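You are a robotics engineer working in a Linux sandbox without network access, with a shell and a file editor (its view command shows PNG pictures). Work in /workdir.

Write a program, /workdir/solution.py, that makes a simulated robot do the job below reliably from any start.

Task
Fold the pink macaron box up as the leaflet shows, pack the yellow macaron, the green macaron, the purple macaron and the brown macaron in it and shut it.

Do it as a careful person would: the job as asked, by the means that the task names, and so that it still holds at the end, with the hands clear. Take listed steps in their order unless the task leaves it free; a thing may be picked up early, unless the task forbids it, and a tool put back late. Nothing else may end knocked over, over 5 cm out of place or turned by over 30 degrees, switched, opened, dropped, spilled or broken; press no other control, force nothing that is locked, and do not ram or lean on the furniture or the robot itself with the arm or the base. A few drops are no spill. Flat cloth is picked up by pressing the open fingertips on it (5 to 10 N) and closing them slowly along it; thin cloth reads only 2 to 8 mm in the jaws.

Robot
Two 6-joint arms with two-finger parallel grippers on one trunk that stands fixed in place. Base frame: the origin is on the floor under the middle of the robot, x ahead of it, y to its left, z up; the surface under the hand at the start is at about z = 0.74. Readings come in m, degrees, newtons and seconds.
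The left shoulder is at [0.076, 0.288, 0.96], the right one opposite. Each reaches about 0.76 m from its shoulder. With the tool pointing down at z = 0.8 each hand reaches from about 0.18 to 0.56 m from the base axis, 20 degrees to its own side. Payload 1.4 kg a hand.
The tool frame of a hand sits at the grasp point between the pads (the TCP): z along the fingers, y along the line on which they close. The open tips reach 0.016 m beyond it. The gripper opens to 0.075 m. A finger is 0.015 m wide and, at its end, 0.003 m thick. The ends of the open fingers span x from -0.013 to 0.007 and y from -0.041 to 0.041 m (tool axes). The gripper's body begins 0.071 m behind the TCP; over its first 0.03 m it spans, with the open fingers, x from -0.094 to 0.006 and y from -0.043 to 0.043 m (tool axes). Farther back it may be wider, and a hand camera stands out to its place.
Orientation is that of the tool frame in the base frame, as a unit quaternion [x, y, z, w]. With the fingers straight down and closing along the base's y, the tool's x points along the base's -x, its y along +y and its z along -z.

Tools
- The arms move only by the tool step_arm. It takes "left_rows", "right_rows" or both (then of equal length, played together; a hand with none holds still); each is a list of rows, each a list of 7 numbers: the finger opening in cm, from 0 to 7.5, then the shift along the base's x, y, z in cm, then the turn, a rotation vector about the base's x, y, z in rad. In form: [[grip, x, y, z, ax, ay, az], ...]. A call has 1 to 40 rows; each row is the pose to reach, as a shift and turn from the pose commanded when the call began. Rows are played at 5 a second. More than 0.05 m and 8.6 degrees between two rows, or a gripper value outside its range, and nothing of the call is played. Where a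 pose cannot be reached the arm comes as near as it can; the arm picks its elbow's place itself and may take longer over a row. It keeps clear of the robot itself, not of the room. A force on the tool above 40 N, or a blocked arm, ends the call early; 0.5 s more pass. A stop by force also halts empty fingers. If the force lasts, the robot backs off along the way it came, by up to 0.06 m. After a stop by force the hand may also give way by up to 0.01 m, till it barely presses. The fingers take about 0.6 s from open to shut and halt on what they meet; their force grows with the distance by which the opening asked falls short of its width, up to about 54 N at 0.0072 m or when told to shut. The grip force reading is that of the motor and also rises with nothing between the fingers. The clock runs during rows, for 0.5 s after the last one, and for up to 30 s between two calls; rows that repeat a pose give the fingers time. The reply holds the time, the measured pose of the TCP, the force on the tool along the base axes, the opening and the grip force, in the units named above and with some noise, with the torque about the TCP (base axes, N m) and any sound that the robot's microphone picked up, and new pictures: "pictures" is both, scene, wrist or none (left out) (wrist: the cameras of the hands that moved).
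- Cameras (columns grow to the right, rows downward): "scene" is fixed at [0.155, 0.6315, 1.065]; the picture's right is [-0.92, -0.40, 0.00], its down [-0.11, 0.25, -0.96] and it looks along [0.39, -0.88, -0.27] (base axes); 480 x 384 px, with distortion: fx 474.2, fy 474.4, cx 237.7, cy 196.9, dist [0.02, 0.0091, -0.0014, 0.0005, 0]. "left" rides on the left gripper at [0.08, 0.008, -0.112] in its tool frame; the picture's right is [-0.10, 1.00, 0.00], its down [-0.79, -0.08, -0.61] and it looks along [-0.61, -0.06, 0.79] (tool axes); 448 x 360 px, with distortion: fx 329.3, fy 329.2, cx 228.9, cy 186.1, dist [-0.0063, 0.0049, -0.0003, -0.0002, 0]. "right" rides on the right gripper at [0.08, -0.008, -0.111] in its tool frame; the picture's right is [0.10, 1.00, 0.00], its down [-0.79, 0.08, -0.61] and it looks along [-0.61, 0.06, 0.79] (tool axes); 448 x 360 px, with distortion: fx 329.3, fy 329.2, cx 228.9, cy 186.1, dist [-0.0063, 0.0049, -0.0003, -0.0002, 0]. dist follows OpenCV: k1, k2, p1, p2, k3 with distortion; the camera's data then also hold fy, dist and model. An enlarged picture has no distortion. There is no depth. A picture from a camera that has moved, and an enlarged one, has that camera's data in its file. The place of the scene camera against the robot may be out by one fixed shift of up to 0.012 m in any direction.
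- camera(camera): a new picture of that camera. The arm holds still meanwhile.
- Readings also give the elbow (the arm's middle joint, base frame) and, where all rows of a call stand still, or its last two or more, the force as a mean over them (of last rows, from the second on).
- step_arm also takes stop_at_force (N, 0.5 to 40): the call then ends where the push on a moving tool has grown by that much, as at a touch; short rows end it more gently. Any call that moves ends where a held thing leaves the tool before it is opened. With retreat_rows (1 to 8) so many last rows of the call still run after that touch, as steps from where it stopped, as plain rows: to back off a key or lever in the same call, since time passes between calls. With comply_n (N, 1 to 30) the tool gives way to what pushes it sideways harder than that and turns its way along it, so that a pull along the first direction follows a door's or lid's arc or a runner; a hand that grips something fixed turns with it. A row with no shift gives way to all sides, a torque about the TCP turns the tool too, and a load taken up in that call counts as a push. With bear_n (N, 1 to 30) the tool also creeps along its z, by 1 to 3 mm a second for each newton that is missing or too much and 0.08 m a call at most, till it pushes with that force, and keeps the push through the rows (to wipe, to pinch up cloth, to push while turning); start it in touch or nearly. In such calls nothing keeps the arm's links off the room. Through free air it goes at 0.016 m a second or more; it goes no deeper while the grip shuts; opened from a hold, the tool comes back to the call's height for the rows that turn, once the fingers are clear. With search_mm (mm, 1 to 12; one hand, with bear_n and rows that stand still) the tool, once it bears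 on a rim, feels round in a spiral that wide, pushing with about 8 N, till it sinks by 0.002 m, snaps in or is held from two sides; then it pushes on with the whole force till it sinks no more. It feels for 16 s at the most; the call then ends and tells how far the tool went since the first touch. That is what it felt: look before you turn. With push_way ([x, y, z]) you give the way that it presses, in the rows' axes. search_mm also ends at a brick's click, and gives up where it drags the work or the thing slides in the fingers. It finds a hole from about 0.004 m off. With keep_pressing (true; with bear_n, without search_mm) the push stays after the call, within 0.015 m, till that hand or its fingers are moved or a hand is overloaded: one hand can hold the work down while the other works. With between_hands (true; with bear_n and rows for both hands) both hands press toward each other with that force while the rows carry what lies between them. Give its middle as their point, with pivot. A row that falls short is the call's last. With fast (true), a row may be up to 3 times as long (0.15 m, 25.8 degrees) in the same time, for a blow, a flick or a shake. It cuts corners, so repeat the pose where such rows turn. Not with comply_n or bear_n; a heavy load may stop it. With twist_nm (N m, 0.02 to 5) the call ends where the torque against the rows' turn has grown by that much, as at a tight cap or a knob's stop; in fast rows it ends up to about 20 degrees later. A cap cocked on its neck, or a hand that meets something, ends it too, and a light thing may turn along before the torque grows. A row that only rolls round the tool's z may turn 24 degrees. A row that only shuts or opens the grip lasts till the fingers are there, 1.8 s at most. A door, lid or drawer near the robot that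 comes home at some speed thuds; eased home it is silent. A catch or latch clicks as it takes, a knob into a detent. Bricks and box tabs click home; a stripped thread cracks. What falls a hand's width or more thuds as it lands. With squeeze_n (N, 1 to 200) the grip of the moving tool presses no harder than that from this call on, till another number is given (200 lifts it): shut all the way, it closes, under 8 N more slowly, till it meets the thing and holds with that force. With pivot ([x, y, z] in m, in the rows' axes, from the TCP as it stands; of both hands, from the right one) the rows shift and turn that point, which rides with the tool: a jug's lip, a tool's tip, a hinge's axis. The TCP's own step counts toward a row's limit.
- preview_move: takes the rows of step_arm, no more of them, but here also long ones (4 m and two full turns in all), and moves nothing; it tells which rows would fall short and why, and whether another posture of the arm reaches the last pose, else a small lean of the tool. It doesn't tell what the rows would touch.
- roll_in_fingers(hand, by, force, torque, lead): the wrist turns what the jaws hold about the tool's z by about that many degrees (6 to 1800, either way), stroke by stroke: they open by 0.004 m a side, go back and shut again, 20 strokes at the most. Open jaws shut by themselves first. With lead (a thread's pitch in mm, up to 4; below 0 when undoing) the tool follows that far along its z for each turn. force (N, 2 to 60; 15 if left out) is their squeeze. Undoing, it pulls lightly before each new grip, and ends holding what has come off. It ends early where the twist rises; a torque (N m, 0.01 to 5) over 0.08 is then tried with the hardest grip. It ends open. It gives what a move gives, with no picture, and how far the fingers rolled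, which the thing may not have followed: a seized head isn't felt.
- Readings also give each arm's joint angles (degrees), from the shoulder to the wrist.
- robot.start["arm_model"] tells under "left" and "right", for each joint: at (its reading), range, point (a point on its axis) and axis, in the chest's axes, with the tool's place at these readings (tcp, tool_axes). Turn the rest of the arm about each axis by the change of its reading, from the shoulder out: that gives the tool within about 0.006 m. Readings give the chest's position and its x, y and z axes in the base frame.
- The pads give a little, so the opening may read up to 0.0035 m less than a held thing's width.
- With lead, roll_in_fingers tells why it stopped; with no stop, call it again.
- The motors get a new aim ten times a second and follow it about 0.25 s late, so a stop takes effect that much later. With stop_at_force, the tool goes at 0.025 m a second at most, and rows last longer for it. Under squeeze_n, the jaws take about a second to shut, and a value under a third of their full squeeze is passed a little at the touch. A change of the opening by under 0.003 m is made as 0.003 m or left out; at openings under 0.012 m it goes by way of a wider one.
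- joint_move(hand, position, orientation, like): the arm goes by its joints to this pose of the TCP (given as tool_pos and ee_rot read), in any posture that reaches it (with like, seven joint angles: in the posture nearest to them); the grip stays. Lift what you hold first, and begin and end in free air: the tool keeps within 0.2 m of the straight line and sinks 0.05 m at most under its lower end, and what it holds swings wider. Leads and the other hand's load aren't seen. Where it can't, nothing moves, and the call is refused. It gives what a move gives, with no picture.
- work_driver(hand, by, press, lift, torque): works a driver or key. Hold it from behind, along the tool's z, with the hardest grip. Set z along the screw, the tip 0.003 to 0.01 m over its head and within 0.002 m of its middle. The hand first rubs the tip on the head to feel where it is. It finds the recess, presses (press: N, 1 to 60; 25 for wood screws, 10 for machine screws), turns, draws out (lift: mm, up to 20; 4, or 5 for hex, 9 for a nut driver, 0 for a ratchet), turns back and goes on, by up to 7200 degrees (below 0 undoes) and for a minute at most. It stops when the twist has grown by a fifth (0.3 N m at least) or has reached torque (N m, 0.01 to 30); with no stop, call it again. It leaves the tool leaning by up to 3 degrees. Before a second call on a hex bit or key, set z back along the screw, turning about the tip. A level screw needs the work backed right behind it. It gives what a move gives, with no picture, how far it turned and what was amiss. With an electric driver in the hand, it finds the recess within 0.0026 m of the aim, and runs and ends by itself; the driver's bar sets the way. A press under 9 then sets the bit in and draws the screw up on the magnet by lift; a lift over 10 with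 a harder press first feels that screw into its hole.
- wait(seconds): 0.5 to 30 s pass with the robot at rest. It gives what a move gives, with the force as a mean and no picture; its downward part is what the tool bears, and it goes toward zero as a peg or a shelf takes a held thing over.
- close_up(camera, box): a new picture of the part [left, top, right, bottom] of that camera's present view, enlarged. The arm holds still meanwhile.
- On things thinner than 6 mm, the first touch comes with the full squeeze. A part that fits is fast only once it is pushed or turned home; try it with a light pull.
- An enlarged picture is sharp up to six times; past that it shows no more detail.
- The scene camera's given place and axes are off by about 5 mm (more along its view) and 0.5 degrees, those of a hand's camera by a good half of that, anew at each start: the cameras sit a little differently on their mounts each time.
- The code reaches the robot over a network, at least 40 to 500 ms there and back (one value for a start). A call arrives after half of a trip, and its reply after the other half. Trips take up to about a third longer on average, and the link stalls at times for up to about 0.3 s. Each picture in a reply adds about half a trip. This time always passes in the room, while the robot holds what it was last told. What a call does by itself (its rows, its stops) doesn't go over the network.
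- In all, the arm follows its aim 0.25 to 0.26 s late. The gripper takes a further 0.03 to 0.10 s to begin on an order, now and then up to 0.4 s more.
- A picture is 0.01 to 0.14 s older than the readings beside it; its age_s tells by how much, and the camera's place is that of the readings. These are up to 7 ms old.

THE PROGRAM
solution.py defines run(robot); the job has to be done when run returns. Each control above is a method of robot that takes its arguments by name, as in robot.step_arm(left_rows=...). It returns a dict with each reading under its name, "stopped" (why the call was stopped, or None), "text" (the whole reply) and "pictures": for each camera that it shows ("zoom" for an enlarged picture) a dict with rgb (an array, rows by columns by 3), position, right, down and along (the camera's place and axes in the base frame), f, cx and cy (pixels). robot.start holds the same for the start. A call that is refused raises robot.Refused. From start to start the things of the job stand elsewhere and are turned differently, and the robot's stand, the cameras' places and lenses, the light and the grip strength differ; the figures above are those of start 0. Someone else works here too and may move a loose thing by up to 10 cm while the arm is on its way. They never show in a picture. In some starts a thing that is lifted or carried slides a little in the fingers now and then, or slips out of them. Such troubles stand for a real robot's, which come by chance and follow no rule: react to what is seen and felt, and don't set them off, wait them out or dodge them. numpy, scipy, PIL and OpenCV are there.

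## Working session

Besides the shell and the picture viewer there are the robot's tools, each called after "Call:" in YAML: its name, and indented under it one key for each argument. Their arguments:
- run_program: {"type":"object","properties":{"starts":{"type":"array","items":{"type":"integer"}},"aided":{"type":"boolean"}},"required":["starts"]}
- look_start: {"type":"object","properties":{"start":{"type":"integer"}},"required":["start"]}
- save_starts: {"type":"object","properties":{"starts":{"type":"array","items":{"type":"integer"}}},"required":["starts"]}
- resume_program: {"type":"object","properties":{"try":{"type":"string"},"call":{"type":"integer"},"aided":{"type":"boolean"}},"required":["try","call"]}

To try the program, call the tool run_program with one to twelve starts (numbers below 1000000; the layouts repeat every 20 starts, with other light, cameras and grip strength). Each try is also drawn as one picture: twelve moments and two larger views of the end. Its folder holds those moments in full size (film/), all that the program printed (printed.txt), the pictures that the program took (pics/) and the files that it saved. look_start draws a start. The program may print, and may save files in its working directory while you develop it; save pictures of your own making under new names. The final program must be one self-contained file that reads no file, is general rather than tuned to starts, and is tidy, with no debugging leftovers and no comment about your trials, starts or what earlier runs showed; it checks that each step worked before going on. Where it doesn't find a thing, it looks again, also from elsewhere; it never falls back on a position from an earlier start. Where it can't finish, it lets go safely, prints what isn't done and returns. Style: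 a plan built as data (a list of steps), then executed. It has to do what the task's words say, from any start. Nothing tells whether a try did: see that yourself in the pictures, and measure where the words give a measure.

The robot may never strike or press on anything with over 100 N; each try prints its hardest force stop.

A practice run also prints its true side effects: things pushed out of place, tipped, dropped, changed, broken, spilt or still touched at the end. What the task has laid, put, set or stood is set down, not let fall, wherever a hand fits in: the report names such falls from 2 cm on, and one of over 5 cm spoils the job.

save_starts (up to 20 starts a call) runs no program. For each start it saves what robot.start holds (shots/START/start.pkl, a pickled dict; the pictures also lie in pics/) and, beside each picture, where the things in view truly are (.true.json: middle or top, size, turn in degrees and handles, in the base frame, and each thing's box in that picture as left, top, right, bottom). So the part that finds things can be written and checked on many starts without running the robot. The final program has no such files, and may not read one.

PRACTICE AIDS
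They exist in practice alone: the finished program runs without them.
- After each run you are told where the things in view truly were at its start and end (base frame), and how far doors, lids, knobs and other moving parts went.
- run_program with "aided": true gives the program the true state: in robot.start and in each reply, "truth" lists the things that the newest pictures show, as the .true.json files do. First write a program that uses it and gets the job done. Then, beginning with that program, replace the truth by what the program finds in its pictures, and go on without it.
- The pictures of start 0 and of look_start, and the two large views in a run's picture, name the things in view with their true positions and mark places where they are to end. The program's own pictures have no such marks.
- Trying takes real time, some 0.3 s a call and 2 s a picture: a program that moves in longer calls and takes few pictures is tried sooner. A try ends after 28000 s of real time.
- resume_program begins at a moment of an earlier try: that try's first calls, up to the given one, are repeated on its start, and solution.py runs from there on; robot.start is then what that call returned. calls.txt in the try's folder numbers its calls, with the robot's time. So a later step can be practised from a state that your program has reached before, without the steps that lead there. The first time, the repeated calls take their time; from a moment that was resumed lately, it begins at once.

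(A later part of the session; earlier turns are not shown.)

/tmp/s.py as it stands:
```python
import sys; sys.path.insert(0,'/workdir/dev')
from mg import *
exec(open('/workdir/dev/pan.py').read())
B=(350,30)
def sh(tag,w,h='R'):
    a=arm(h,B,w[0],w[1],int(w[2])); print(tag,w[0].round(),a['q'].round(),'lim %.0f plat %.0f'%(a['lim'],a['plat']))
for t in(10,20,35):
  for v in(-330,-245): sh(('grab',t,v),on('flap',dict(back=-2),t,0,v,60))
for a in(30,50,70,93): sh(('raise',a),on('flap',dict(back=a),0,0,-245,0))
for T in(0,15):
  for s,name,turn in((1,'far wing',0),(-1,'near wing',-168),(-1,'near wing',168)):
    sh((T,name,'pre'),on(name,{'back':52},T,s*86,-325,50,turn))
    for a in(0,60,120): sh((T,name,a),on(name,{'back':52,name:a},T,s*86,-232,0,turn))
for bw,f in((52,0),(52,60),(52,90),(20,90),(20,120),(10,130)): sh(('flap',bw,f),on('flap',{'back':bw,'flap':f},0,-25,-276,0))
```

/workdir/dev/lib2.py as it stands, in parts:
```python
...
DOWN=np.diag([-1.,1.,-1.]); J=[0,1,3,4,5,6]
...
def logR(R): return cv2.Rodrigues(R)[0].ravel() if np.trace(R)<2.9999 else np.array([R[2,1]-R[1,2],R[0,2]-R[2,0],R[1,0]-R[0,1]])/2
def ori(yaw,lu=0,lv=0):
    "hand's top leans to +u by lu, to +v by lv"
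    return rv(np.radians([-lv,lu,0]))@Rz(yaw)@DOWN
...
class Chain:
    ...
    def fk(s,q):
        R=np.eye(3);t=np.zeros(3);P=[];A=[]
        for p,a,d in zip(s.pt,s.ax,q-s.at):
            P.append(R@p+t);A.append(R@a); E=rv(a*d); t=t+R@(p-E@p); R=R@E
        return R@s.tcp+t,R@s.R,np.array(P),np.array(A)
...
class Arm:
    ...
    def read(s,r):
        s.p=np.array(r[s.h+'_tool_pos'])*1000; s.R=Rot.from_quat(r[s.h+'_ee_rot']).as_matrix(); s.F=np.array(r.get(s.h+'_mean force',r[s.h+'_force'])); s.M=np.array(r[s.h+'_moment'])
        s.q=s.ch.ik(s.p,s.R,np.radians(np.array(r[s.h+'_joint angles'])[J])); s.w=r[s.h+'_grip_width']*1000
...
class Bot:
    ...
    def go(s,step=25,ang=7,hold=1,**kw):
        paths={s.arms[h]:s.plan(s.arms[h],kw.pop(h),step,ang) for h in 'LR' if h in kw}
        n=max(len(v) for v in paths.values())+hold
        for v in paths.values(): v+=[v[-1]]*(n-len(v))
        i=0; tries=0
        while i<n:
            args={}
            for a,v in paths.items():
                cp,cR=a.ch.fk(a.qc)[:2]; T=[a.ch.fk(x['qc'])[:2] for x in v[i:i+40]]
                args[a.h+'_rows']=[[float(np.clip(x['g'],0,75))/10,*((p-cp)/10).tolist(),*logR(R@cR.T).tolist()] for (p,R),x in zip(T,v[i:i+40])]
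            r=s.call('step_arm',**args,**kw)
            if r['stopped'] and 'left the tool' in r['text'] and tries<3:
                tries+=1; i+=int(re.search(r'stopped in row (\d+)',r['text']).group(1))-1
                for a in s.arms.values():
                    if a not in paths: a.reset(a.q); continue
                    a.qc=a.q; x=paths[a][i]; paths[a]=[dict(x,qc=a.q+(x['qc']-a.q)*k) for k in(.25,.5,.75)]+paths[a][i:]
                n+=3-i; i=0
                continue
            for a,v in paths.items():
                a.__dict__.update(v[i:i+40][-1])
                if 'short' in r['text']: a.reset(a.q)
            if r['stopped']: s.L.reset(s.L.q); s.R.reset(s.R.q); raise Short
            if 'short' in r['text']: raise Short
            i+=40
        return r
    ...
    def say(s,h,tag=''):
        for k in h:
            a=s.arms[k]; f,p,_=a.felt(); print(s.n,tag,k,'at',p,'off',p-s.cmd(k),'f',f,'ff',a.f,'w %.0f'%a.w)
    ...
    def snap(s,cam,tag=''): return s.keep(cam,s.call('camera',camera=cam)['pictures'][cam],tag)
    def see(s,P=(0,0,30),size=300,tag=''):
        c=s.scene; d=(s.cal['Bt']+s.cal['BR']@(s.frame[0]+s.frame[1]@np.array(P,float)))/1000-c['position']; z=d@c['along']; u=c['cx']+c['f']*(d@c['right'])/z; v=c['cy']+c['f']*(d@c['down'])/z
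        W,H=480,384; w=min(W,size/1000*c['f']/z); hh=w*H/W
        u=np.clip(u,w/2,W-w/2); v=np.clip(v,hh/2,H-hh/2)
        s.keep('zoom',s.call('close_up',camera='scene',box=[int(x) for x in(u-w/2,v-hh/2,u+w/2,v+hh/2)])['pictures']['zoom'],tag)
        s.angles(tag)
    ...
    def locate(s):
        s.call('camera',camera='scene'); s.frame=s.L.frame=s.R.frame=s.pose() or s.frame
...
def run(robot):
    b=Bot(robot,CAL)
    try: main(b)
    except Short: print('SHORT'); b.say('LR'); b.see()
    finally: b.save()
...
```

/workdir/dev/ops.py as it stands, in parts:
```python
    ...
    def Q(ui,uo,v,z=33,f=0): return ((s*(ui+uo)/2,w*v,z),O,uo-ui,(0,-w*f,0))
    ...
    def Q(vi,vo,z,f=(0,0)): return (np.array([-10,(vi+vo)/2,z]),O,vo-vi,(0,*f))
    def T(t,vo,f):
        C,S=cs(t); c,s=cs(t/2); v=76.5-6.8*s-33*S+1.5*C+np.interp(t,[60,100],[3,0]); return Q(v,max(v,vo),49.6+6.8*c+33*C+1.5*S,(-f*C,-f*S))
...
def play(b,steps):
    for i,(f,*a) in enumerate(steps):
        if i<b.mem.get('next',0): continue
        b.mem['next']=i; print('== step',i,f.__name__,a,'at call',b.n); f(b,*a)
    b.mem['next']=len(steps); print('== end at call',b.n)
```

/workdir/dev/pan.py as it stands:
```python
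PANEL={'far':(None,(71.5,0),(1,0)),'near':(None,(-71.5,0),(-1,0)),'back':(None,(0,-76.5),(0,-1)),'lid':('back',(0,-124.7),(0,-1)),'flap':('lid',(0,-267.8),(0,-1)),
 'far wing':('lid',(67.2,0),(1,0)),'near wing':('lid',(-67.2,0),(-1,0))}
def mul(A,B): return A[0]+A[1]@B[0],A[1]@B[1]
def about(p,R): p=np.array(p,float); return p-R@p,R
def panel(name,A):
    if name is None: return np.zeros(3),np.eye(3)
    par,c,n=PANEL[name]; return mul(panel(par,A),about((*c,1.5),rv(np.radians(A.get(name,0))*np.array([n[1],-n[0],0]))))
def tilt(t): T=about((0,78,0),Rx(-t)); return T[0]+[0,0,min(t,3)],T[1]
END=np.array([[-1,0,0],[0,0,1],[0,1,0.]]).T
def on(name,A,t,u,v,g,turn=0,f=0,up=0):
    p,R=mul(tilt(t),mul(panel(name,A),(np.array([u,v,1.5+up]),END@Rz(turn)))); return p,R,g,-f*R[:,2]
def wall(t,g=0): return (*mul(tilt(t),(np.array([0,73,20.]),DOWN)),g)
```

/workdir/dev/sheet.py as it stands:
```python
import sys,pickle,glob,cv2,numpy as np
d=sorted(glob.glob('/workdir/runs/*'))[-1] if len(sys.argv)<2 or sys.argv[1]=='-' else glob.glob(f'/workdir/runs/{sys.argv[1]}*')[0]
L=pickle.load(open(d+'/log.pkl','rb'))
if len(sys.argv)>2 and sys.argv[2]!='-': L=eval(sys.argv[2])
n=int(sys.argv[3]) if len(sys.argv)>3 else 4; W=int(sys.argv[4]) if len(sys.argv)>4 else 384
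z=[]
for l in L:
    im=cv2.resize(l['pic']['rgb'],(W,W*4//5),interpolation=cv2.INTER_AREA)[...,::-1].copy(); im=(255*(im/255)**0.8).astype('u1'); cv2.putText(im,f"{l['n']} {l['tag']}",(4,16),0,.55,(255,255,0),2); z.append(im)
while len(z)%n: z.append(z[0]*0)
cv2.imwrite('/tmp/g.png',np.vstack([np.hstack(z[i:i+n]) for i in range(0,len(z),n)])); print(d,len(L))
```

```bash
cd /workdir/dev; sed -i 's/^B=(350,30)/B=eval(sys.argv[1])/; s/,(-1,.near wing.,168)//; s/for t in(10,20,35)/for t in(20,30)/; s/-168/-140/' /tmp/s.py; OMP_NUM_THREADS=1 python3 /tmp/s.py 350,130;  OMP_NUM_THREADS=1 python3 /tmp/s.py 300,100
```

```text
('grab', 20, -330) [   0. -308.  136.] [ -9.  38. 108.  59.  20. -26.] lim 18 plat 99
('grab', 20, -245) [   0. -227.  109.] [  5.  34. 124.   7.  19.  16.] lim 17 plat 92
('grab', 30, -330) [   0. -279.  201.] [ -2.  20. 109.  54.  28.  -4.] lim 26 plat 151
('grab', 30, -245) [   0. -204.  161.] [ 11.  21. 120.  20.  30.  23.] lim 28 plat 123
('raise', 30) [   0. -222.   86.] [  8.  32. 123.  11.  31.  17.] lim 29 plat 92
('raise', 50) [   0. -185.  131.] [ 21.  22. 112.  30.  53.  27.] lim 48 plat 129
('raise', 70) [   0. -134.  160.] [35. 28. 87. 53. 74. 37.] lim 35 plat 170
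('raise', 93) [  0. -68. 170.] [ 48.  66.  15. 101.  92.  48.] lim -99 plat 188
(0, 'far wing', 'pre') [  86. -229.  197.] [12. 34. 76. 61. 53. 15.] lim 27 plat 239
(0, 'far wing', 0) [  86. -172.  124.] [19. 40. 84. 42. 54. 24.] lim 46 plat 198
(0, 'far wing', 60) [  77. -159.  134.] [ 26.  33.  86.  42.  56. -28.] lim 46 plat 219
(0, 'far wing', 120) [  58. -159.  134.] [ 30.  21. 105.  33.  58. -84.] lim 34 plat 203
(0, 'near wing', 'pre') [ -86. -229.  197.] [  33.  -21.  134.   44.   59. -101.] lim 17 plat 105
(0, 'near wing', 0) [ -86. -172.  124.] [ 45.  -7. 142.  16.  64. -89.] lim 18 plat 74
(0, 'near wing', 60) [ -77. -159.  134.] [ 41.   3. 127.  22.  62. -32.] lim 33 plat 103
(0, 'near wing', 120) [ -58. -159.  134.] [ 32.  12. 121.  25.  58.  18.] lim 39 plat 89
(15, 'far wing', 'pre') [  86. -168.  273.] [24. 53. 20. 98. 69. 26.] lim -99 plat 304
(15, 'far wing', 0) [  86. -132.  188.] [28. 47. 51. 71. 70. 30.] lim 17 plat 246
(15, 'far wing', 60) [  77. -117.  194.] [ 36.  47.  46.  73.  71. -22.] lim 15 plat 261
(15, 'far wing', 120) [  58. -117.  194.] [ 40.  31.  72.  61.  73. -77.] lim 27 plat 243
(15, 'near wing', 'pre') [ -86. -168.  273.] [ 52.  -4.  99.  67.  76. -86.] lim 21 plat 167
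(15, 'near wing', 0) [ -86. -132.  188.] [ 56.   3. 112.  46.  77. -82.] lim 36 plat 117
(15, 'near wing', 60) [ -77. -117.  194.] [ 52.  14.  96.  52.  76. -26.] lim 36 plat 131
(15, 'near wing', 120) [ -58. -117.  194.] [43. 19. 92. 53. 73. 25.] lim 35 plat 145
('flap', 52, 0) [ -25. -199.  159.] [ 21.  13. 115.  36.  55.  26.] lim 45 plat 136
('flap', 52, 60) [ -25. -191.  160.] [ 45.  44.  62.  90. 105.  47.] lim -2 plat 160
('flap', 52, 90) [ -25. -188.  157.] [ 51.  81.   9. 134. 120.  64.] lim -99 plat 126
('flap', 20, 90) [ -25. -253.   75.] [ 38.  37.  93.  63. 106.  39.] lim 25 plat 94
('flap', 20, 120) [ -25. -250.   72.] [ 46.  64.  61.  96. 122.  58.] lim -8 plat 73
('flap', 10, 130) [ -25. -259.   40.] [ 45.  66.  65.  90. 123.  57.] lim -2 plat 65
('grab', 20, -330) [   0. -308.  136.] [-16.  36. 116.  69.  24. -43.] lim 19 plat 56
('grab', 20, -245) [   0. -227.  109.] [ -0.  29. 132.  19.  18.  -0.] lim 16 plat 43
('grab', 30, -330) [   0. -279.  201.] [ -8.  14. 118.  63.  29. -17.] lim 25 plat 124
('grab', 30, -245) [   0. -204.  161.] [  7.  12. 131.  24.  29.  15.] lim 27 plat 89
('raise', 30) [   0. -222.   86.] [  4.  25. 134.  14.  30.   8.] lim 26 plat 43
('raise', 50) [   0. -185.  131.] [ 19.  11. 126.  28.  53.  24.] lim 34 plat 96
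('raise', 70) [   0. -134.  160.] [ 36.  16. 104.  48.  74.  37.] lim 40 plat 137
('raise', 93) [  0. -68. 170.] [50. 42. 60. 80. 92. 50.] lim 8 plat 141
(0, 'far wing', 'pre') [  86. -229.  197.] [ 9. 22. 93. 58. 53. 11.] lim 30 plat 204
(0, 'far wing', 0) [  86. -172.  124.] [ 17.  28. 102.  37.  54.  22.] lim 51 plat 155
(0, 'far wing', 60) [  77. -159.  134.] [ 25.  21. 104.  36.  56. -29.] lim 52 plat 172
(0, 'far wing', 120) [  58. -159.  134.] [ 30.  10. 120.  29.  58. -84.] lim 34 plat 166
(0, 'near wing', 'pre') [ -86. -229.  197.] [  34.  -36.  142.   51.   59. -100.] lim 18 plat 74
(0, 'near wing', 0) [ -86. -172.  124.] [ 49. -22. 153.  18.  66. -85.] lim 7 plat 37
(0, 'near wing', 60) [ -77. -159.  134.] [ 44. -10. 140.  22.  63. -30.] lim 20 plat 58
(0, 'near wing', 120) [ -58. -159.  134.] [ 32.  -0. 135.  23.  59.  19.] lim 25 plat 69
(15, 'far wing', 'pre') [  86. -168.  273.] [23. 29. 61. 81. 69. 25.] lim 7 plat 262
(15, 'far wing', 0) [  86. -132.  188.] [28. 30. 78. 60. 70. 30.] lim 28 plat 212
(15, 'far wing', 60) [  77. -117.  194.] [ 36.  29.  75.  62.  72. -22.] lim 26 plat 221
(15, 'far wing', 120) [  58. -117.  194.] [ 42.  17.  92.  55.  73. -76.] lim 33 plat 201
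(15, 'near wing', 'pre') [ -86. -168.  273.] [ 57. -15. 108.  67.  78. -81.] lim 21 plat 148
(15, 'near wing', 0) [ -86. -132.  188.] [ 62.  -9. 123.  45.  79. -76.] lim 37 plat 83
(15, 'near wing', 60) [ -77. -117.  194.] [ 56.   2. 110.  49.  77. -22.] lim 39 plat 94
(15, 'near wing', 120) [ -58. -117.  194.] [ 45.   6. 108.  49.  74.  28.] lim 39 plat 106
('flap', 52, 0) [ -25. -199.  159.] [ 19.   2. 128.  36.  54.  23.] lim 32 plat 113
('flap', 52, 60) [ -25. -191.  160.] [ 47.  30.  85.  82. 105.  49.] lim 6 plat 114
('flap', 52, 90) [ -25. -188.  157.] [ 54.  58.  54. 113. 118.  66.] lim -25 plat 104
('flap', 20, 90) [ -25. -253.   75.] [ 39.  27. 110.  56. 105.  41.] lim 32 plat 63
('flap', 20, 120) [ -25. -250.   72.] [ 48.  52.  85.  84. 121.  60.] lim 4 plat 31
('flap', 10, 130) [ -25. -259.   40.] [ 47.  55.  88.  78. 121.  59.] lim 10 plat 15
```

```bash
cd /workdir/dev; cat > e15.py <<'P'
def move(b,B):
    c=b.cal; b.frame=b.L.frame=b.R.frame=(c['BR'].T@(np.array([*B,740.])-c['Bt']),c['BR'].T)
def grab(b):
    b.locate(); b.L.tip=b.R.tip=np.array([0,0,16.])
    b.go(L=[((0,73,80),DOWN,40),wall(0,40),wall(0),wall(0)],R=[((0,-150,130),ori(0,0,-30),60),((0,-230,200),ori(0,0,-45),60)],step=15,hold=3); b.say('L')
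    b.go(L=[wall(3)]); move(b,(340,75)); b.go(L=[wall(3)],R=[((0,-330,230),ori(0,0,-55),60)],step=10)
    b.go(L=[wall(t) for t in range(8,29,5)]); b.see((0,-100,100),500); b.say('L')
def raise_(b):
    A=dict(back=-2); b.go(R=[on('flap',A,28,0,-330,60)]); b.snap('right'); b.go(R=[on('flap',A,28,0,-250,60),on('flap',A,28,0,-250,0)],step=15,hold=3); b.see((0,-100,100),500); b.say('R')
    S=[(t,28-t-2) for t in range(24,-1,-4)]+[(0,a) for a in range(33,89,5)]
    for part in (S[:7],S[7:13],S[13:]):
        b.go(L=[wall(t) for t,a in part],R=[on('flap',dict(back=a),t,0,-250,0,f=2) for t,a in part],step=50,ang=8); b.see((0,-70,100),500); b.say('LR')
    b.go(R=[on('flap',dict(back=a),0,0,-250,0) for a in (80,70,60)]+[on('flap',dict(back=52),0,0,-250,50),on('flap',dict(back=52),0,0,-330,50)]); b.see((0,-70,100),500)
def state(b): return dict(back=b.truth['back wall']['now'],lid=b.truth['lid']['now']) if type(b.robot).__name__!='Fake' else dict(back=50,lid=2)
def wing(b,s,top=130):
    name='far wing' if s>0 else 'near wing'; a0=0 if s>0 else 40; b.see((0,-70,100),500); T=0; A=state(b)
    def W(a,v,g,k=1): return on(name,{**A,name:a},T,s*86,v,g,0 if s>0 else -180*k)
    if s<0: b.go(R=[on('lid',A,T,u,-335,70,turn) for u,turn in((60,0),(0,-45),(-40,-90))])
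    b.go(R=[W(a0,-335,70)]); b.snap('right'); b.go(R=[W(a0,-232,70),W(a0,-232,0)],step=15,hold=3); b.see((0,-130,130),400); b.say('R')
    for part in (range(a0+10,71,10),range(80,top+1,10)): b.go(R=[W(a,-232,0) for a in part]); b.see((0,-130,130),400); b.say('LR')
    b.go(R=[W(a,-232,0) for a in range(top,69,-10)]+[W(70,-232,20),W(70,-335,20)],step=15); b.see((0,-130,130),400)
def main(b):
    b.mem['next']=0; play(b,[(grab,),(raise_,),(wing,1),(wing,-1)])
P
RES="042 241" ./mk ops.py pan.py e15.py
```

```text
calls 282
LIMIT right [-15.2  29.5  86.1  93.7  39.6 -30.6]
LIMIT right [-13.8  30.2  90.2  89.3  36.3 -30.2]
LIMIT right [  18.4  -17.5  127.2   64.6   55.  -121.8]
LIMIT right [  20.9  -17.   129.6   59.9   55.6 -118.9]
step 0 grab [] at call 241 {'lim': (-6, 4)}
step 1 raise_ [] at call 247 {'lim': (0, 1)}
step 3 wing [-1] at call 270 {'lim': (-4, 3)}
```

```bash
cd /workdir/dev; sed -i 's/move(b,(340,75)); b.go(L=\[wall(3)\],R=\[((0,-330,230),ori(0,0,-55),60)\]/move(b,(340,100)); b.go(L=[wall(3)],R=[((0,-310,190),ori(0,-5,-55),60)]/; s/else 40; b.see/else 45; b.see/' e15.py; RES="042 241" ./mk ops.py pan.py e15.py
```

```text
calls 282
LIMIT right [42.6 50.4 43.8 91.2 89.4 37.8]
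step 0 grab [] at call 241 {'lim': (4, 2)}
step 1 raise_ [] at call 247 {'lim': (-4, 9)}
```

```bash
cd /workdir/dev; sed -i 's/range(33,89,5)/range(33,84,5)/; s/for a in (80,70,60)/for a in (76,68,60)/' e15.py; RES="042 241" ./mk ops.py pan.py e15.py
```

```text
calls 282

step 0 grab [] at call 241 {'lim': (4, 2)}
```

Call:
resume_program:
  try: "042_start2"
  call: 241
  aided: true

```text
start 2: the program crashed; ended at 442 s after 17 calls; force stops 0; side effects: mac box front is still touched; mac box inner is still touched; mac box lid is still touched; mac box flap is still touched; picture: runs/043_start2/film.png
truly, at the start (base frame, m): pink macaron box middle [0.332, -0.008, 0.741], turned -173.0 degrees; macaron middle [0.535, 0.101, 0.757], turned 91.0 degrees; pink macaron box inside top [0.332, -0.009, 0.743], turned -173.0 degrees; macaron middle [0.537, 0.021, 0.757], turned 131.0 degrees; macaron middle [0.538, -0.059, 0.757], turned 171.0 degrees; macaron middle [0.54, -0.139, 0.757], turned -149.0 degrees; pink macaron box back wall middle [0.343, -0.108, 0.741], turned to -0.0 degrees (shut 90.0, open 0.0); pink macaron box right back ear middle [0.249, -0.118, 0.741], turned to 0.0 degrees (shut 90.0, open 0.0); pink macaron box lid middle [0.355, -0.203, 0.741], turned to 0.0 degrees (shut 90.0, open 0.0); pink macaron box right lid wing middle [0.27, -0.216, 0.741], turned to 0.0 degrees (shut 90.0, open 0.0); pink macaron box right side middle [0.237, -0.019, 0.741], turned to -0.0 degrees (shut 90.0, open 0.0); pink macaron box left back ear middle [0.438, -0.096, 0.741], turned to 0.0 degrees (shut 90.0, open 0.0); pink macaron box left lid wing middle [0.44, -0.196, 0.741], turned to 0.0 degrees (shut 90.0, open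 0.0); pink macaron box right front ear middle [0.225, 0.083, 0.741], turned to -0.0 degrees (shut 90.0, open 0.0); pink macaron box left side middle [0.427, 0.003, 0.741], turned to -0.0 degrees (shut 90.0, open 0.0); pink macaron box front wall middle [0.32, 0.092, 0.741], turned to -0.0 degrees (shut 90.0, open 0.0)
truly, at the end (base frame, m): pink macaron box middle [0.342, 0.102, 0.742], turned 180.0 degrees; macaron middle [0.535, 0.101, 0.757], turned 91.0 degrees; pink macaron box inside top [0.342, 0.101, 0.744], turned 180.0 degrees; macaron middle [0.537, 0.021, 0.757], turned 131.0 degrees; macaron middle [0.538, -0.059, 0.757], turned 171.0 degrees; macaron middle [0.54, -0.139, 0.757], turned -149.0 degrees; pink macaron box inner wall middle [0.343, 0.173, 0.767], turned to 104.3 degrees (shut 90.0, open 0.0); pink macaron box front wall middle [0.343, 0.179, 0.766], turned to 90.2 degrees (shut 90.0, open 0.0); pink macaron box wall top middle [0.343, 0.176, 0.79], turned to 76.0 degrees (shut 90.0, open 0.0); pink macaron box lid flap middle [0.342, -0.008, 0.947], turned to -1.3 degrees (shut 90.0, open 0.0); pink macaron box right front ear middle [0.3, 0.176, 0.766], turned to 89.7 degrees (shut 90.0, open 0.0); pink macaron box left front ear middle [0.385, 0.176, 0.766], turned to 89.7 degrees (shut 90.0, open 0.0); pink macaron box lid middle [0.342, -0.002, 0.857], turned to 24.0 degrees (shut 90.0, open 0.0); pink macaron box right side middle [0.27, 0.103, 0.766], turned to 88.6 degrees (shut 90.0, open 0.0); pink macaron box left side middle [0.415, 0.102, 0.766], turned to 88.6 degrees (shut 90.0, open 0.0); pink macaron box right lid wing middle [0.257, -0.002, 0.86], turned to 0.0 degrees (shut 90.0, open 0.0)
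truly, parts that move: pink macaron box back wall turns from 90 (shut) to 0 (open) degrees: -0 at the start, -1.7 to 0.2 on the way, -1.1 at the end; pink macaron box right back ear turns from 90 (shut) to 0 (open) degrees: 0 at the start, 0 to 79.8 on the way, 79.6 at the end; pink macaron box lid turns from 90 (shut) to 0 (open) degrees: 0 at the start, -1.8 to 36.4 on the way, 24 at the end; pink macaron box right lid wing turns from 90 (shut) to 0 (open) degrees: 0 at the start, 0 to 0 on the way, 0 at the end; pink macaron box right side turns from 90 (shut) to 0 (open) degrees: -0 at the start, -0 to 88.8 on the way, 88.6 at the end; pink macaron box left back ear turns from 90 (shut) to 0 (open) degrees: 0 at the start, 0 to 78.6 on the way, 78.3 at the end; pink macaron box left lid wing turns from 90 (shut) to 0 (open) degrees: 0 at the start, 0 to 0 on the way, 0 at the end; pink macaron box right front ear turns from 90 (shut) to 0 (open) degrees: -0 at the start, -0 to 95.5 on the way, 89.7 at the end
~78 rfe=90 ls=89 fw=90 lfe=90 wt=78 iw=102
251  R at [  -0.2 -214.1  150.4] off [-0.2 -0.4 -2.6] f [-2.5 -0.5  2.1] ff [0. 0. 0.] w 2
   253  box 3 3 0.1 tilt 1 bw~-1 rbe~80 l=10 rs=89 lbe~78 rfe=90 ls=89 fw=90 lfe=90 wt=78 iw=102
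253  L at [-3.8 75.8 22.1] off [-3.8  2.8  2.1] f [  2.2  -2.6 -10.5] ff [0. 0. 0.] w 8
253  R at [  -0.8 -235.    75.1] off [-0.8 -2.6 -2.5] f [ 1.1  2.3 -1.7] ff [ 0.  -1.8  0.9] w 2
   255  box 3 2 0.1 tilt 2 bw~-1 rbe~80 l=36 rs=89 lbe~78 rfe=90 ls=88 fw=90 lfe=90 wt=79 iw=102 lf=-1
255  L at [-4.  73.9 22.1] off [-4.   0.9  2.1] f [ 2.  -1.  -8.9] ff [0. 0. 0.] w 9
255  R at [  -0.8 -180.4  142. ] off [ -0.8 -11.9  -6.7] f [0.9 3.3 0. ] ff [ 0.  -1.1  1.7] w 2
   257  box 3 2 -0.1 tilt 1 bw~-1 rbe~80 l=24 rs=89 lbe~78 rfe=90 ls=89 fw=90 lfe=90 wt=76 iw=104 lf=-1
257  L at [-3.8 73.9 22.1] off [-3.8  0.9  2.1] f [ 1.1 -0.6 -9.4] ff [0. 0. 0.] w 8
257  R at [  -3.1 -110.2  173.3] off [ -3.1 -12.6  -0.4] f [5.3 7.3 1.1] ff [ 0.  -0.2  2. ] w 2
Traceback (most recent call last):
  File "solution.py", line 170, in run
    try: main(b)
         ~~~~^^^
  File "solution.py", line 319, in main
    b.mem['next']=0; play(b,[(grab,),(raise_,),(wing,1),(wing,-1)])
                     ~~~~^^^^^^^^^^^^^^^^^^^^^^^^^^^^^^^^^^^^^^^^^^
  File "solution.py", line 283, in play
    b.mem['next']=i; print('== step',i,f.__name__,a,'at call',b.n); f(b,*a)
                                                                    ~^^^^^^
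  File "solution.py", line 309, in raise_
    b.go(R=[on('flap',dict(back=a),0,0,-250,0) for a in (76,68,60)]+[on('flap',dict(back=52),0,0,-250,50),on('flap',dict(back=52),0,0,-330,50)]); b.see((0,-70,100),500)
    ~~~~^^^^^^^^^^^^^^^^^^^^^^^^^^^^^^^^^^^^^^^^^^^^^^^^^^^^^^^^^^^^^^^^^^^^^^^^^^^^^^^^^^^^^^^^^^^^^^^^^^^^^^^^^^^^^^^^^^^^^^^^^^^^^^^^^^^^^^^^
  File "solution.py", line 122, in go
    r=s.call('step_arm',**args,**kw)
  File "solution.py", line 92, in call
    s.stash(); r=getattr(s.robot,name)(**kw); s.n+=1
                 ~~~~~~~~~~~~~~~~~~~~~^^^^^^
Refused: row 1 steps farther than a row can; nothing moved
```

```bash
cd /workdir/dev; ./pr 70; python3 sheet.py - - 5 340
```

```text
== step 0 grab [] at call 241
243  L at [-2.2 73.9 21.2] off [-2.2  0.9  1.2] f [-2.8  1.6 -6.3] ff [0. 0. 0.] w 8
   247  box 3 11 -0.1 tilt 27 bw~-1 rbe=80 rs=89 lbe=78 rfe=90 ls=89 fw=90 lfe=90 wt=78 iw=102
247  L at [-2.8 85.7 21.8] off [-2.8  2.7 -1.2] f [ 1.8 -0.3 -2.2] ff [0. 0. 0.] w 8
== step 1 raise_ [] at call 247
   251  box 3 11 -0.1 tilt 28 bw~-1 rbe~80 l=-2 rs=89 lbe~78 rfe=90 ls=89 fw=90 lfe=90 wt=78 iw=102
251  R at [  -0.2 -214.1  150.4] off [-0.2 -0.4 -2.6] f [-2.5 -0.5  2.1] ff [0. 0. 0.] w 2
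   253  box 3 3 0.1 tilt 1 bw~-1 rbe~80 l=10 rs=89 lbe~78 rfe=90 ls=89 fw=90 lfe=90 wt=78 iw=102
253  L at [-3.8 75.8 22.1] off [-3.8  2.8  2.1] f [  2.2  -2.6 -10.5] ff [0. 0. 0.] w 8
253  R at [  -0.8 -235.    75.1] off [-0.8 -2.6 -2.5] f [ 1.1  2.3 -1.7] ff [ 0.  -1.8  0.9] w 2
   255  box 3 2 0.1 tilt 2 bw~-1 rbe~80 l=36 rs=89 lbe~78 rfe=90 ls=88 fw=90 lfe=90 wt=79 iw=102 lf=-1
255  L at [-4.  73.9 22.1] off [-4.   0.9  2.1] f [ 2.  -1.  -8.9] ff [0. 0. 0.] w 9
255  R at [  -0.8 -180.4  142. ] off [ -0.8 -11.9  -6.7] f [0.9 3.3 0. ] ff [ 0.  -1.1  1.7] w 2
   257  box 3 2 -0.1 tilt 1 bw~-1 rbe~80 l=24 rs=89 lbe~78 rfe=90 ls=89 fw=90 lfe=90 wt=76 iw=104 lf=-1
257  L at [-3.8 73.9 22.1] off [-3.8  0.9  2.1] f [ 1.1 -0.6 -9.4] ff [0. 0. 0.] w 8
257  R at [  -3.1 -110.2  173.3] off [ -3.1 -12.6  -0.4] f [5.3 7.3 1.1] ff [ 0.  -0.2  2. ] w 2
Traceback (most recent call last):
  File "solution.py", line 170, in run
    try: main(b)
         ~~~~^^^
  File "solution.py", line 319, in main
    b.mem['next']=0; play(b,[(grab,),(raise_,),(wing,1),(wing,-1)])
                     ~~~~^^^^^^^^^^^^^^^^^^^^^^^^^^^^^^^^^^^^^^^^^^
  File "solution.py", line 283, in play
    b.mem['next']=i; print('== step',i,f.__name__,a,'at call',b.n); f(b,*a)
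                                                                    ~^^^^^^
  File "solution.py", line 309, in raise_
    b.go(R=[on('flap',dict(back=a),0,0,-250,0) for a in (76,68,60)]+[on('flap',dict(back=52),0,0,-250,50),on('flap',dict(back=52),0,0,-330,50)]); b.see((0,-70,100),500)
    ~~~~^^^^^^^^^^^^^^^^^^^^^^^^^^^^^^^^^^^^^^^^^^^^^^^^^^^^^^^^^^^^^^^^^^^^^^^^^^^^^^^^^^^^^^^^^^^^^^^^^^^^^^^^^^^^^^^^^^^^^^^^^^^^^^^^^^^^^^^^
  File "solution.py", line 122, in go
    r=s.call('step_arm',**args,**kw)
  File "solution.py", line 92, in call
    s.stash(); r=getattr(s.robot,name)(**kw); s.n+=1
                 ~~~~~~~~~~~~~~~~~~~~~^^^^^^
Refused: row 1 steps farther than a row can; nothing moved
/workdir/runs/043_start2 6
```

View /tmp/g.png

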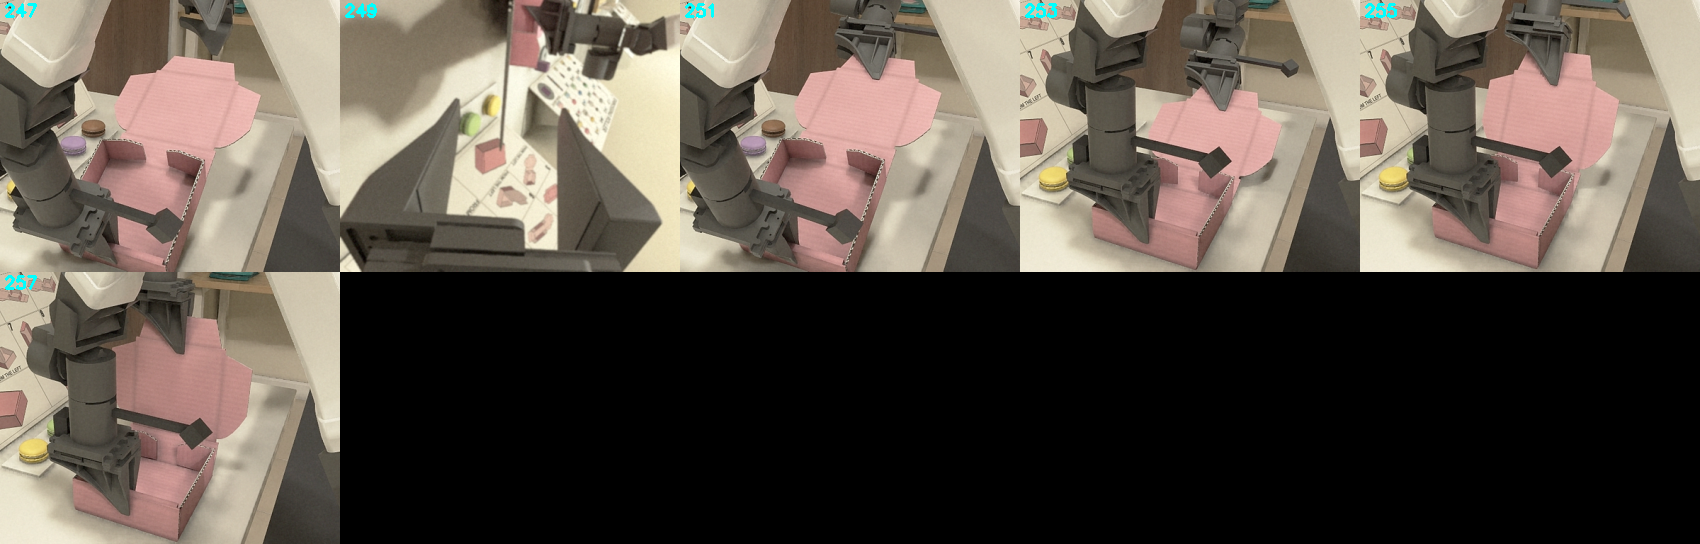

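```bash
cd /workdir/dev; python3 - <<'P'
s=open('lib2.py').read()
s=s.replace("""        i=0; tries=0
""","""        fine={a:[] for a in paths}
        for i in range(n):
            m=1
            for a,v in paths.items():
                (p,R),(P,Q)=a.ch.fk(v[i-1]['qc'] if i else a.qc)[:2],a.ch.fk(v[i]['qc'])[:2]; m=max(m,int(np.ceil(max(np.linalg.norm(P-p)/46,np.degrees(np.linalg.norm(logR(Q@R.T)))/8.2))))
            for a,v in paths.items():
                q=v[i-1]['qc'] if i else a.qc; fine[a]+=[dict(v[i],qc=q+(v[i]['qc']-q)*k/m) for k in range(1,m+1)]
        paths=fine; n=len(fine[a]); i=0; tries=0
""")
s=s.replace("""    except Short: print""","""    except (Short,robot.Refused) as e: print(e); print""")
open('lib2.py','w').write(s)
s=open('pan.py').read()
s=s.replace("f=0,up=0):","f=0,up=0,fn=0):").replace("-f*R[:,2]","-f*R[:,2]+fn*R[:,1]")
open('pan.py','w').write(s)
s=open('e15.py').read()
s=s.replace("0,f=2) for t,a in part]","0,f=3,fn=np.interp(a,[0,25],[0,3.5])) for t,a in part]").replace("range(33,84,5)","range(33,89,5)").replace("(340,100)","(340,90)")
s=s.replace("def state(b): return dict(back=b.truth['back wall']['now'],lid=b.truth['lid']['now']) if type(b.robot).__name__!='Fake' else dict(back=50,lid=2)","""def state(b):
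    if type(b.robot).__name__=='Fake': return dict(back=50,lid=5)
    T=b.truth['lid']; c=b.frame[1].T@(b.cal['BR'].T@(np.array(T['centre'])*1000-b.cal['Bt'])-b.frame[0]); l=T['now']
    bw=min(np.arange(0,100,.5),key=lambda a:np.linalg.norm((mul(panel('lid',dict(back=a,lid=l)),(np.array([0,-196.2,1.5]),np.eye(3)))[0]-c)[1:])); print('state',bw,l); return dict(back=bw,lid=l)""")
s=s.replace("b.see((0,-70,100),500); b.say('LR')","b.see((0,-70,100),500); b.say('LR'); state(b)")
open('e15.py','w').write(s)
P
RES="042 241" ./mk ops.py pan.py e15.py
```

```text
calls 282
LIMIT right [41.7 47.8 48.4 89.2 89.4 36.8]
step 0 grab [] at call 241 {'lim': (4, 2)}
step 1 raise_ [] at call 247 {'lim': (0, 9)}
```

Call:
resume_program:
  try: "042_start2"
  call: 241
  aided: true

```text
start 2: the program ran to its end; ended at 474 s after 33 calls; force stops 0; side effects: mac box front is still touched; mac box inner is still touched; picture: runs/044_start2/film.png
truly, at the start (base frame, m): pink macaron box middle [0.332, -0.008, 0.741], turned -173.0 degrees; macaron middle [0.535, 0.101, 0.757], turned 91.0 degrees; pink macaron box inside top [0.332, -0.009, 0.743], turned -173.0 degrees; macaron middle [0.537, 0.021, 0.757], turned 131.0 degrees; macaron middle [0.538, -0.059, 0.757], turned 171.0 degrees; macaron middle [0.54, -0.139, 0.757], turned -149.0 degrees; pink macaron box back wall middle [0.343, -0.108, 0.741], turned to -0.0 degrees (shut 90.0, open 0.0); pink macaron box right back ear middle [0.249, -0.118, 0.741], turned to 0.0 degrees (shut 90.0, open 0.0); pink macaron box lid middle [0.355, -0.203, 0.741], turned to 0.0 degrees (shut 90.0, open 0.0); pink macaron box right lid wing middle [0.27, -0.216, 0.741], turned to 0.0 degrees (shut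 90.0, open 0.0); pink macaron box right side middle [0.237, -0.019, 0.741], turned to -0.0 degrees (shut 90.0, open 0.0); pink macaron box left back ear middle [0.438, -0.096, 0.741], turned to 0.0 degrees (shut 90.0, open 0.0); pink macaron box left lid wing middle [0.44, -0.196, 0.741], turned to 0.0 degrees (shut 90.0, open 0.0); pink macaron box right front ear middle [0.225, 0.083, 0.741], turned to -0.0 degrees (shut 90.0, open 0.0); pink macaron box left side middle [0.427, 0.003, 0.741], turned to -0.0 degrees (shut 90.0, open 0.0); pink macaron box front wall middle [0.32, 0.092, 0.741], turned to -0.0 degrees (shut 90.0, open 0.0)
truly, at the end (base frame, m): pink macaron box middle [0.342, 0.093, 0.741], turned 180.0 degrees; macaron middle [0.535, 0.101, 0.757], turned 91.0 degrees; pink macaron box inside top [0.342, 0.092, 0.743], turned 180.0 degrees; macaron middle [0.537, 0.021, 0.757], turned 131.0 degrees; macaron middle [0.538, -0.059, 0.757], turned 171.0 degrees; macaron middle [0.54, -0.139, 0.757], turned -149.0 degrees; pink macaron box inner wall middle [0.342, 0.163, 0.767], turned to 104.4 degrees (shut 90.0, open 0.0); pink macaron box front wall middle [0.342, 0.17, 0.766], turned to 90.3 degrees (shut 90.0, open 0.0); pink macaron box wall top middle [0.342, 0.166, 0.79], turned to 76.0 degrees (shut 90.0, open 0.0); pink macaron box right front ear middle [0.299, 0.167, 0.766], turned to 89.8 degrees (shut 90.0, open 0.0); pink macaron box left front ear middle [0.385, 0.167, 0.766], turned to 89.8 degrees (shut 90.0, open 0.0); pink macaron box lid flap middle [0.341, -0.145, 0.875], turned to -1.4 degrees (shut 90.0, open 0.0); pink macaron box right side middle [0.27, 0.094, 0.766], turned to 88.6 degrees (shut 90.0, open 0.0); pink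 macaron box left side middle [0.414, 0.093, 0.766], turned to 88.6 degrees (shut 90.0, open 0.0); pink macaron box right lid wing middle [0.256, -0.079, 0.817], turned to 0.0 degrees (shut 90.0, open 0.0); pink macaron box right back ear middle [0.296, 0.017, 0.766], turned to 82.8 degrees (shut 90.0, open 0.0)
truly, parts that move: pink macaron box back wall turns from 90 (shut) to 0 (open) degrees: -0 at the start, -1.2 to 31.2 on the way, 31.2 at the end; pink macaron box right back ear turns from 90 (shut) to 0 (open) degrees: 0 at the start, 0 to 88.6 on the way, 82.8 at the end; pink macaron box lid turns from 90 (shut) to 0 (open) degrees: 0 at the start, -1.3 to 35.2 on the way, 11.3 at the end; pink macaron box right lid wing turns from 90 (shut) to 0 (open) degrees: 0 at the start, 0 to 0 on the way, 0 at the end; pink macaron box right side turns from 90 (shut) to 0 (open) degrees: -0 at the start, -0 to 88.8 on the way, 88.6 at the end; pink macaron box left back ear turns from 90 (shut) to 0 (open) degrees: 0 at the start, 0 to 82.8 on the way, 82.8 at the end; pink macaron box left lid wing turns from 90 (shut) to 0 (open) degrees: 0 at the start, -0.5 to 123.8 on the way, 66.5 at the end; pink macaron box right front ear turns from 90 (shut) to 0 (open) degrees: -0 at the start, -0 to 89.8 on the way, 89.8 at the end
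.5] off [-1.1 -2.6 -1.1] f [2.  2.3 0. ] ff [ 0.  -1.2  4.5] w 2
state 21.0 7.2
   255  box 4 3 0.4 tilt 3 bw~-1 rbe=81 l=35 rs=89 lbe~78 rfe~90 ls=88 fw=90 lfe~90 wt=79 iw=102 lf=-2
255  L at [-4.8 75.7 22.5] off [-4.7  2.7  2.5] f [ 3.2 -2.3 -9.4] ff [0. 0. 0.] w 9
255  R at [  -2.3 -179.2  143.1] off [ -2.3 -10.8  -5.5] f [2.2 5.5 0.6] ff [0.  1.4 4.4] w 2
state 30.5 34.9
LIMIT right [41.7 47.8 48.4 89.2 89.4 36.8]
   257  box 2 4 -0.4 tilt 0 bw~-1 rbe=89 l=10 rs=89 lbe~78 rfe~90 ls=89 fw=90 lfe~90 wt=76 iw=104 lf=-2
257  L at [-5.2 76.1 22.5] off [-5.2  3.   2.5] f [ 2.6 -1.3 -9.8] ff [0. 0. 0.] w 8
257  R at [ -2.3 -85.2 178.7] off [-2.3 -2.7  3.8] f [ 0.2  3.6 -0.7] ff [0.  3.4 3.1] w 2
state 81.0 10.1
   259  box 3 4 -0.0 tilt 0 bw=31 rbe=83 l=13 rs=89 lbe=83 rfe~90 ls=89 fw=90 lfe~90 wt=76 iw=104
== step 2 wing [1] at call 259
   260  box 3 4 -0.0 tilt 0 bw=31 rbe=83 l=13 rs=89 lbe=83 rfe~90 ls=89 fw=90 lfe~90 wt=76 iw=104
state 32.5 13.0
   264  box 3 4 -0.1 tilt 0 bw~31 rbe=82 l=16 rs=89 lbe~83 rfe~90 ls=89 fw=90 lfe=90 wt=76 iw=104
264  R at [  85.1 -192.8  102.4] off [-0.8 -0.4 -1.5] f [-3.7 -0.4  0.2] ff [0. 0. 0.] w 2
   266  box 2 4 -0.2 tilt 0 bw~31 rbe=83 l=13 rs=89 lbe~83 llw=68 rfe~90 ls=89 fw=90 lfe=90 wt=76 iw=104
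266  L at [-3.2 75.8 22.2] off [-3.2  2.8  2.2] f [ 0.2 -0.9 -8.5] ff [0. 0. 0.] w 8
266  R at [  76.3 -182.2  114.5] off [ 2.6 -2.4 -1.8] f [-4.9 -1.   3.9] ff [0. 0. 0.] w 2
   268  box 1 3 -1.1 tilt 0 bw~31 rbe~83 l=11 rs=89 lbe~83 llw=124 rfe~90 ls=89 fw=90 lfe=90 wt=76 iw=104 lf=-12
268  L at [-3.2 75.9 22.2] off [-3.2  2.9  2.2] f [ 0.1 -0.8 -9.6] ff [0. 0. 0.] w 8
268  R at [  58.8 -188.7  111.4] off [ 3.6 -6.6 -2.6] f [-3.9  1.   0.7] ff [0. 0. 0.] w 2
   270  box 2 3 -0.4 tilt 0 bw~31 rbe=83 l~11 rs=89 lbe=83 llw=66 rfe~90 ls=89 fw=90 lfe=90 wt=76 iw=104 lf=-1
== step 3 wing [-1] at call 270
   271  box 2 3 -0.4 tilt 0 bw~31 rbe=83 l~11 rs=89 lbe=83 llw=66 rfe~90 ls=89 fw=90 lfe=90 wt=76 iw=104 lf=-1
state 33.5 11.3
LIMIT right [   9.5  -15.5  134.1   60.6   46.5 -126.6]
   ! 273 right hand out of reach, approached as far as the arm can: row 6 (row 6: joint 6 at its end (1 is at the shoulder); short by 0.003 m and 3.0 degrees)

SHORT
273  L at [-3.9 75.2 22.2] off [-3.9  2.2  2.2] f [ 0.5 -0.5 -9.2] ff [0. 0. 0.] w 8
273  R at [ -70.9 -258.3  183.4] off [ 1.4 -0.4  0. ] f [-2.8  0.7  0.1] ff [0. 0. 0.] w 70
   274  box 2 3 -0.4 tilt 0 bw~31 rbe=83 l~11 rs=89 lbe=83 llw~66 rfe~90 ls=89 fw=90 lfe=90 wt=76 iw=104 lf=-1
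```

```bash
cd /workdir/dev; ./pr 70 | cut -c1-150; python3 sheet.py - 'L[3:]' 5 340
```

```text
== step 0 grab [] at call 241
243  L at [-2.5 74.3 21.5] off [-2.5  1.3  1.4] f [-2.7  1.5 -6.7] ff [0. 0. 0.] w 8
   247  box 3 12 0.4 tilt 27 bw~-1 rbe=80 rs=89 lbe=78 rfe=90 ls=89 fw=90 lfe~90 wt=78 iw=102
247  L at [-3.9 85.3 21.9] off [-3.8  2.3 -1.1] f [ 2.5 -0.8 -3. ] ff [0. 0. 0.] w 8
== step 1 raise_ [] at call 247
   251  box 3 12 0.4 tilt 28 bw~-1 rbe=80 l=-1 rs=89 lbe~78 rfe~90 ls=89 fw=90 lfe~90 wt=78 iw=102
251  R at [   0.4 -214.5  150.4] off [ 0.4 -0.8 -2.5] f [-3.  -0.2  2. ] ff [0. 0. 0.] w 2
   253  box 4 3 -0.1 tilt 1 bw~-1 rbe=80 l=7 rs=89 lbe~78 rfe~90 ls=89 fw=90 lfe~90 wt=78 iw=102 lf=-1
253  L at [-4.1 75.1 22.3] off [-4.1  2.1  2.3] f [  2.   -1.9 -11.1] ff [0. 0. 0.] w 8
253  R at [  -1.1 -235.1   76.5] off [-1.1 -2.6 -1.1] f [2.  2.3 0. ] ff [ 0.  -1.2  4.5] w 2
state 21.0 7.2
   255  box 4 3 0.4 tilt 3 bw~-1 rbe=81 l=35 rs=89 lbe~78 rfe~90 ls=88 fw=90 lfe~90 wt=79 iw=102 lf=-2
255  L at [-4.8 75.7 22.5] off [-4.7  2.7  2.5] f [ 3.2 -2.3 -9.4] ff [0. 0. 0.] w 9
255  R at [  -2.3 -179.2  143.1] off [ -2.3 -10.8  -5.5] f [2.2 5.5 0.6] ff [0.  1.4 4.4] w 2
state 30.5 34.9
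LIMIT right [41.7 47.8 48.4 89.2 89.4 36.8]
   257  box 2 4 -0.4 tilt 0 bw~-1 rbe=89 l=10 rs=89 lbe~78 rfe~90 ls=89 fw=90 lfe~90 wt=76 iw=104 lf=-2
257  L at [-5.2 76.1 22.5] off [-5.2  3.   2.5] f [ 2.6 -1.3 -9.8] ff [0. 0. 0.] w 8
257  R at [ -2.3 -85.2 178.7] off [-2.3 -2.7  3.8] f [ 0.2  3.6 -0.7] ff [0.  3.4 3.1] w 2
state 81.0 10.1
   259  box 3 4 -0.0 tilt 0 bw=31 rbe=83 l=13 rs=89 lbe=83 rfe~90 ls=89 fw=90 lfe~90 wt=76 iw=104
== step 2 wing [1] at call 259
   260  box 3 4 -0.0 tilt 0 bw=31 rbe=83 l=13 rs=89 lbe=83 rfe~90 ls=89 fw=90 lfe~90 wt=76 iw=104
state 32.5 13.0
   264  box 3 4 -0.1 tilt 0 bw~31 rbe=82 l=16 rs=89 lbe~83 rfe~90 ls=89 fw=90 lfe=90 wt=76 iw=104
264  R at [  85.1 -192.8  102.4] off [-0.8 -0.4 -1.5] f [-3.7 -0.4  0.2] ff [0. 0. 0.] w 2
   266  box 2 4 -0.2 tilt 0 bw~31 rbe=83 l=13 rs=89 lbe~83 llw=68 rfe~90 ls=89 fw=90 lfe=90 wt=76 iw=104
266  L at [-3.2 75.8 22.2] off [-3.2  2.8  2.2] f [ 0.2 -0.9 -8.5] ff [0. 0. 0.] w 8
266  R at [  76.3 -182.2  114.5] off [ 2.6 -2.4 -1.8] f [-4.9 -1.   3.9] ff [0. 0. 0.] w 2
   268  box 1 3 -1.1 tilt 0 bw~31 rbe~83 l=11 rs=89 lbe~83 llw=124 rfe~90 ls=89 fw=90 lfe=90 wt=76 iw=104 lf=-12
268  L at [-3.2 75.9 22.2] off [-3.2  2.9  2.2] f [ 0.1 -0.8 -9.6] ff [0. 0. 0.] w 8
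268  R at [  58.8 -188.7  111.4] off [ 3.6 -6.6 -2.6] f [-3.9  1.   0.7] ff [0. 0. 0.] w 2
   270  box 2 3 -0.4 tilt 0 bw~31 rbe=83 l~11 rs=89 lbe=83 llw=66 rfe~90 ls=89 fw=90 lfe=90 wt=76 iw=104 lf=-1
== step 3 wing [-1] at call 270
   271  box 2 3 -0.4 tilt 0 bw~31 rbe=83 l~11 rs=89 lbe=83 llw=66 rfe~90 ls=89 fw=90 lfe=90 wt=76 iw=104 lf=-1
state 33.5 11.3
LIMIT right [   9.5  -15.5  134.1   60.6   46.5 -126.6]
   ! 273 right hand out of reach, approached as far as the arm can: row 6 (row 6: joint 6 at its end (1 is at the shoulder); short by 0.003 m and 3.0 

SHORT
273  L at [-3.9 75.2 22.2] off [-3.9  2.2  2.2] f [ 0.5 -0.5 -9.2] ff [0. 0. 0.] w 8
273  R at [ -70.9 -258.3  183.4] off [ 1.4 -0.4  0. ] f [-2.8  0.7  0.1] ff [0. 0. 0.] w 70
   274  box 2 3 -0.4 tilt 0 bw~31 rbe=83 l~11 rs=89 lbe=83 llw~66 rfe~90 ls=89 fw=90 lfe=90 wt=76 iw=104 lf=-1
/workdir/runs/044_start2 12
```

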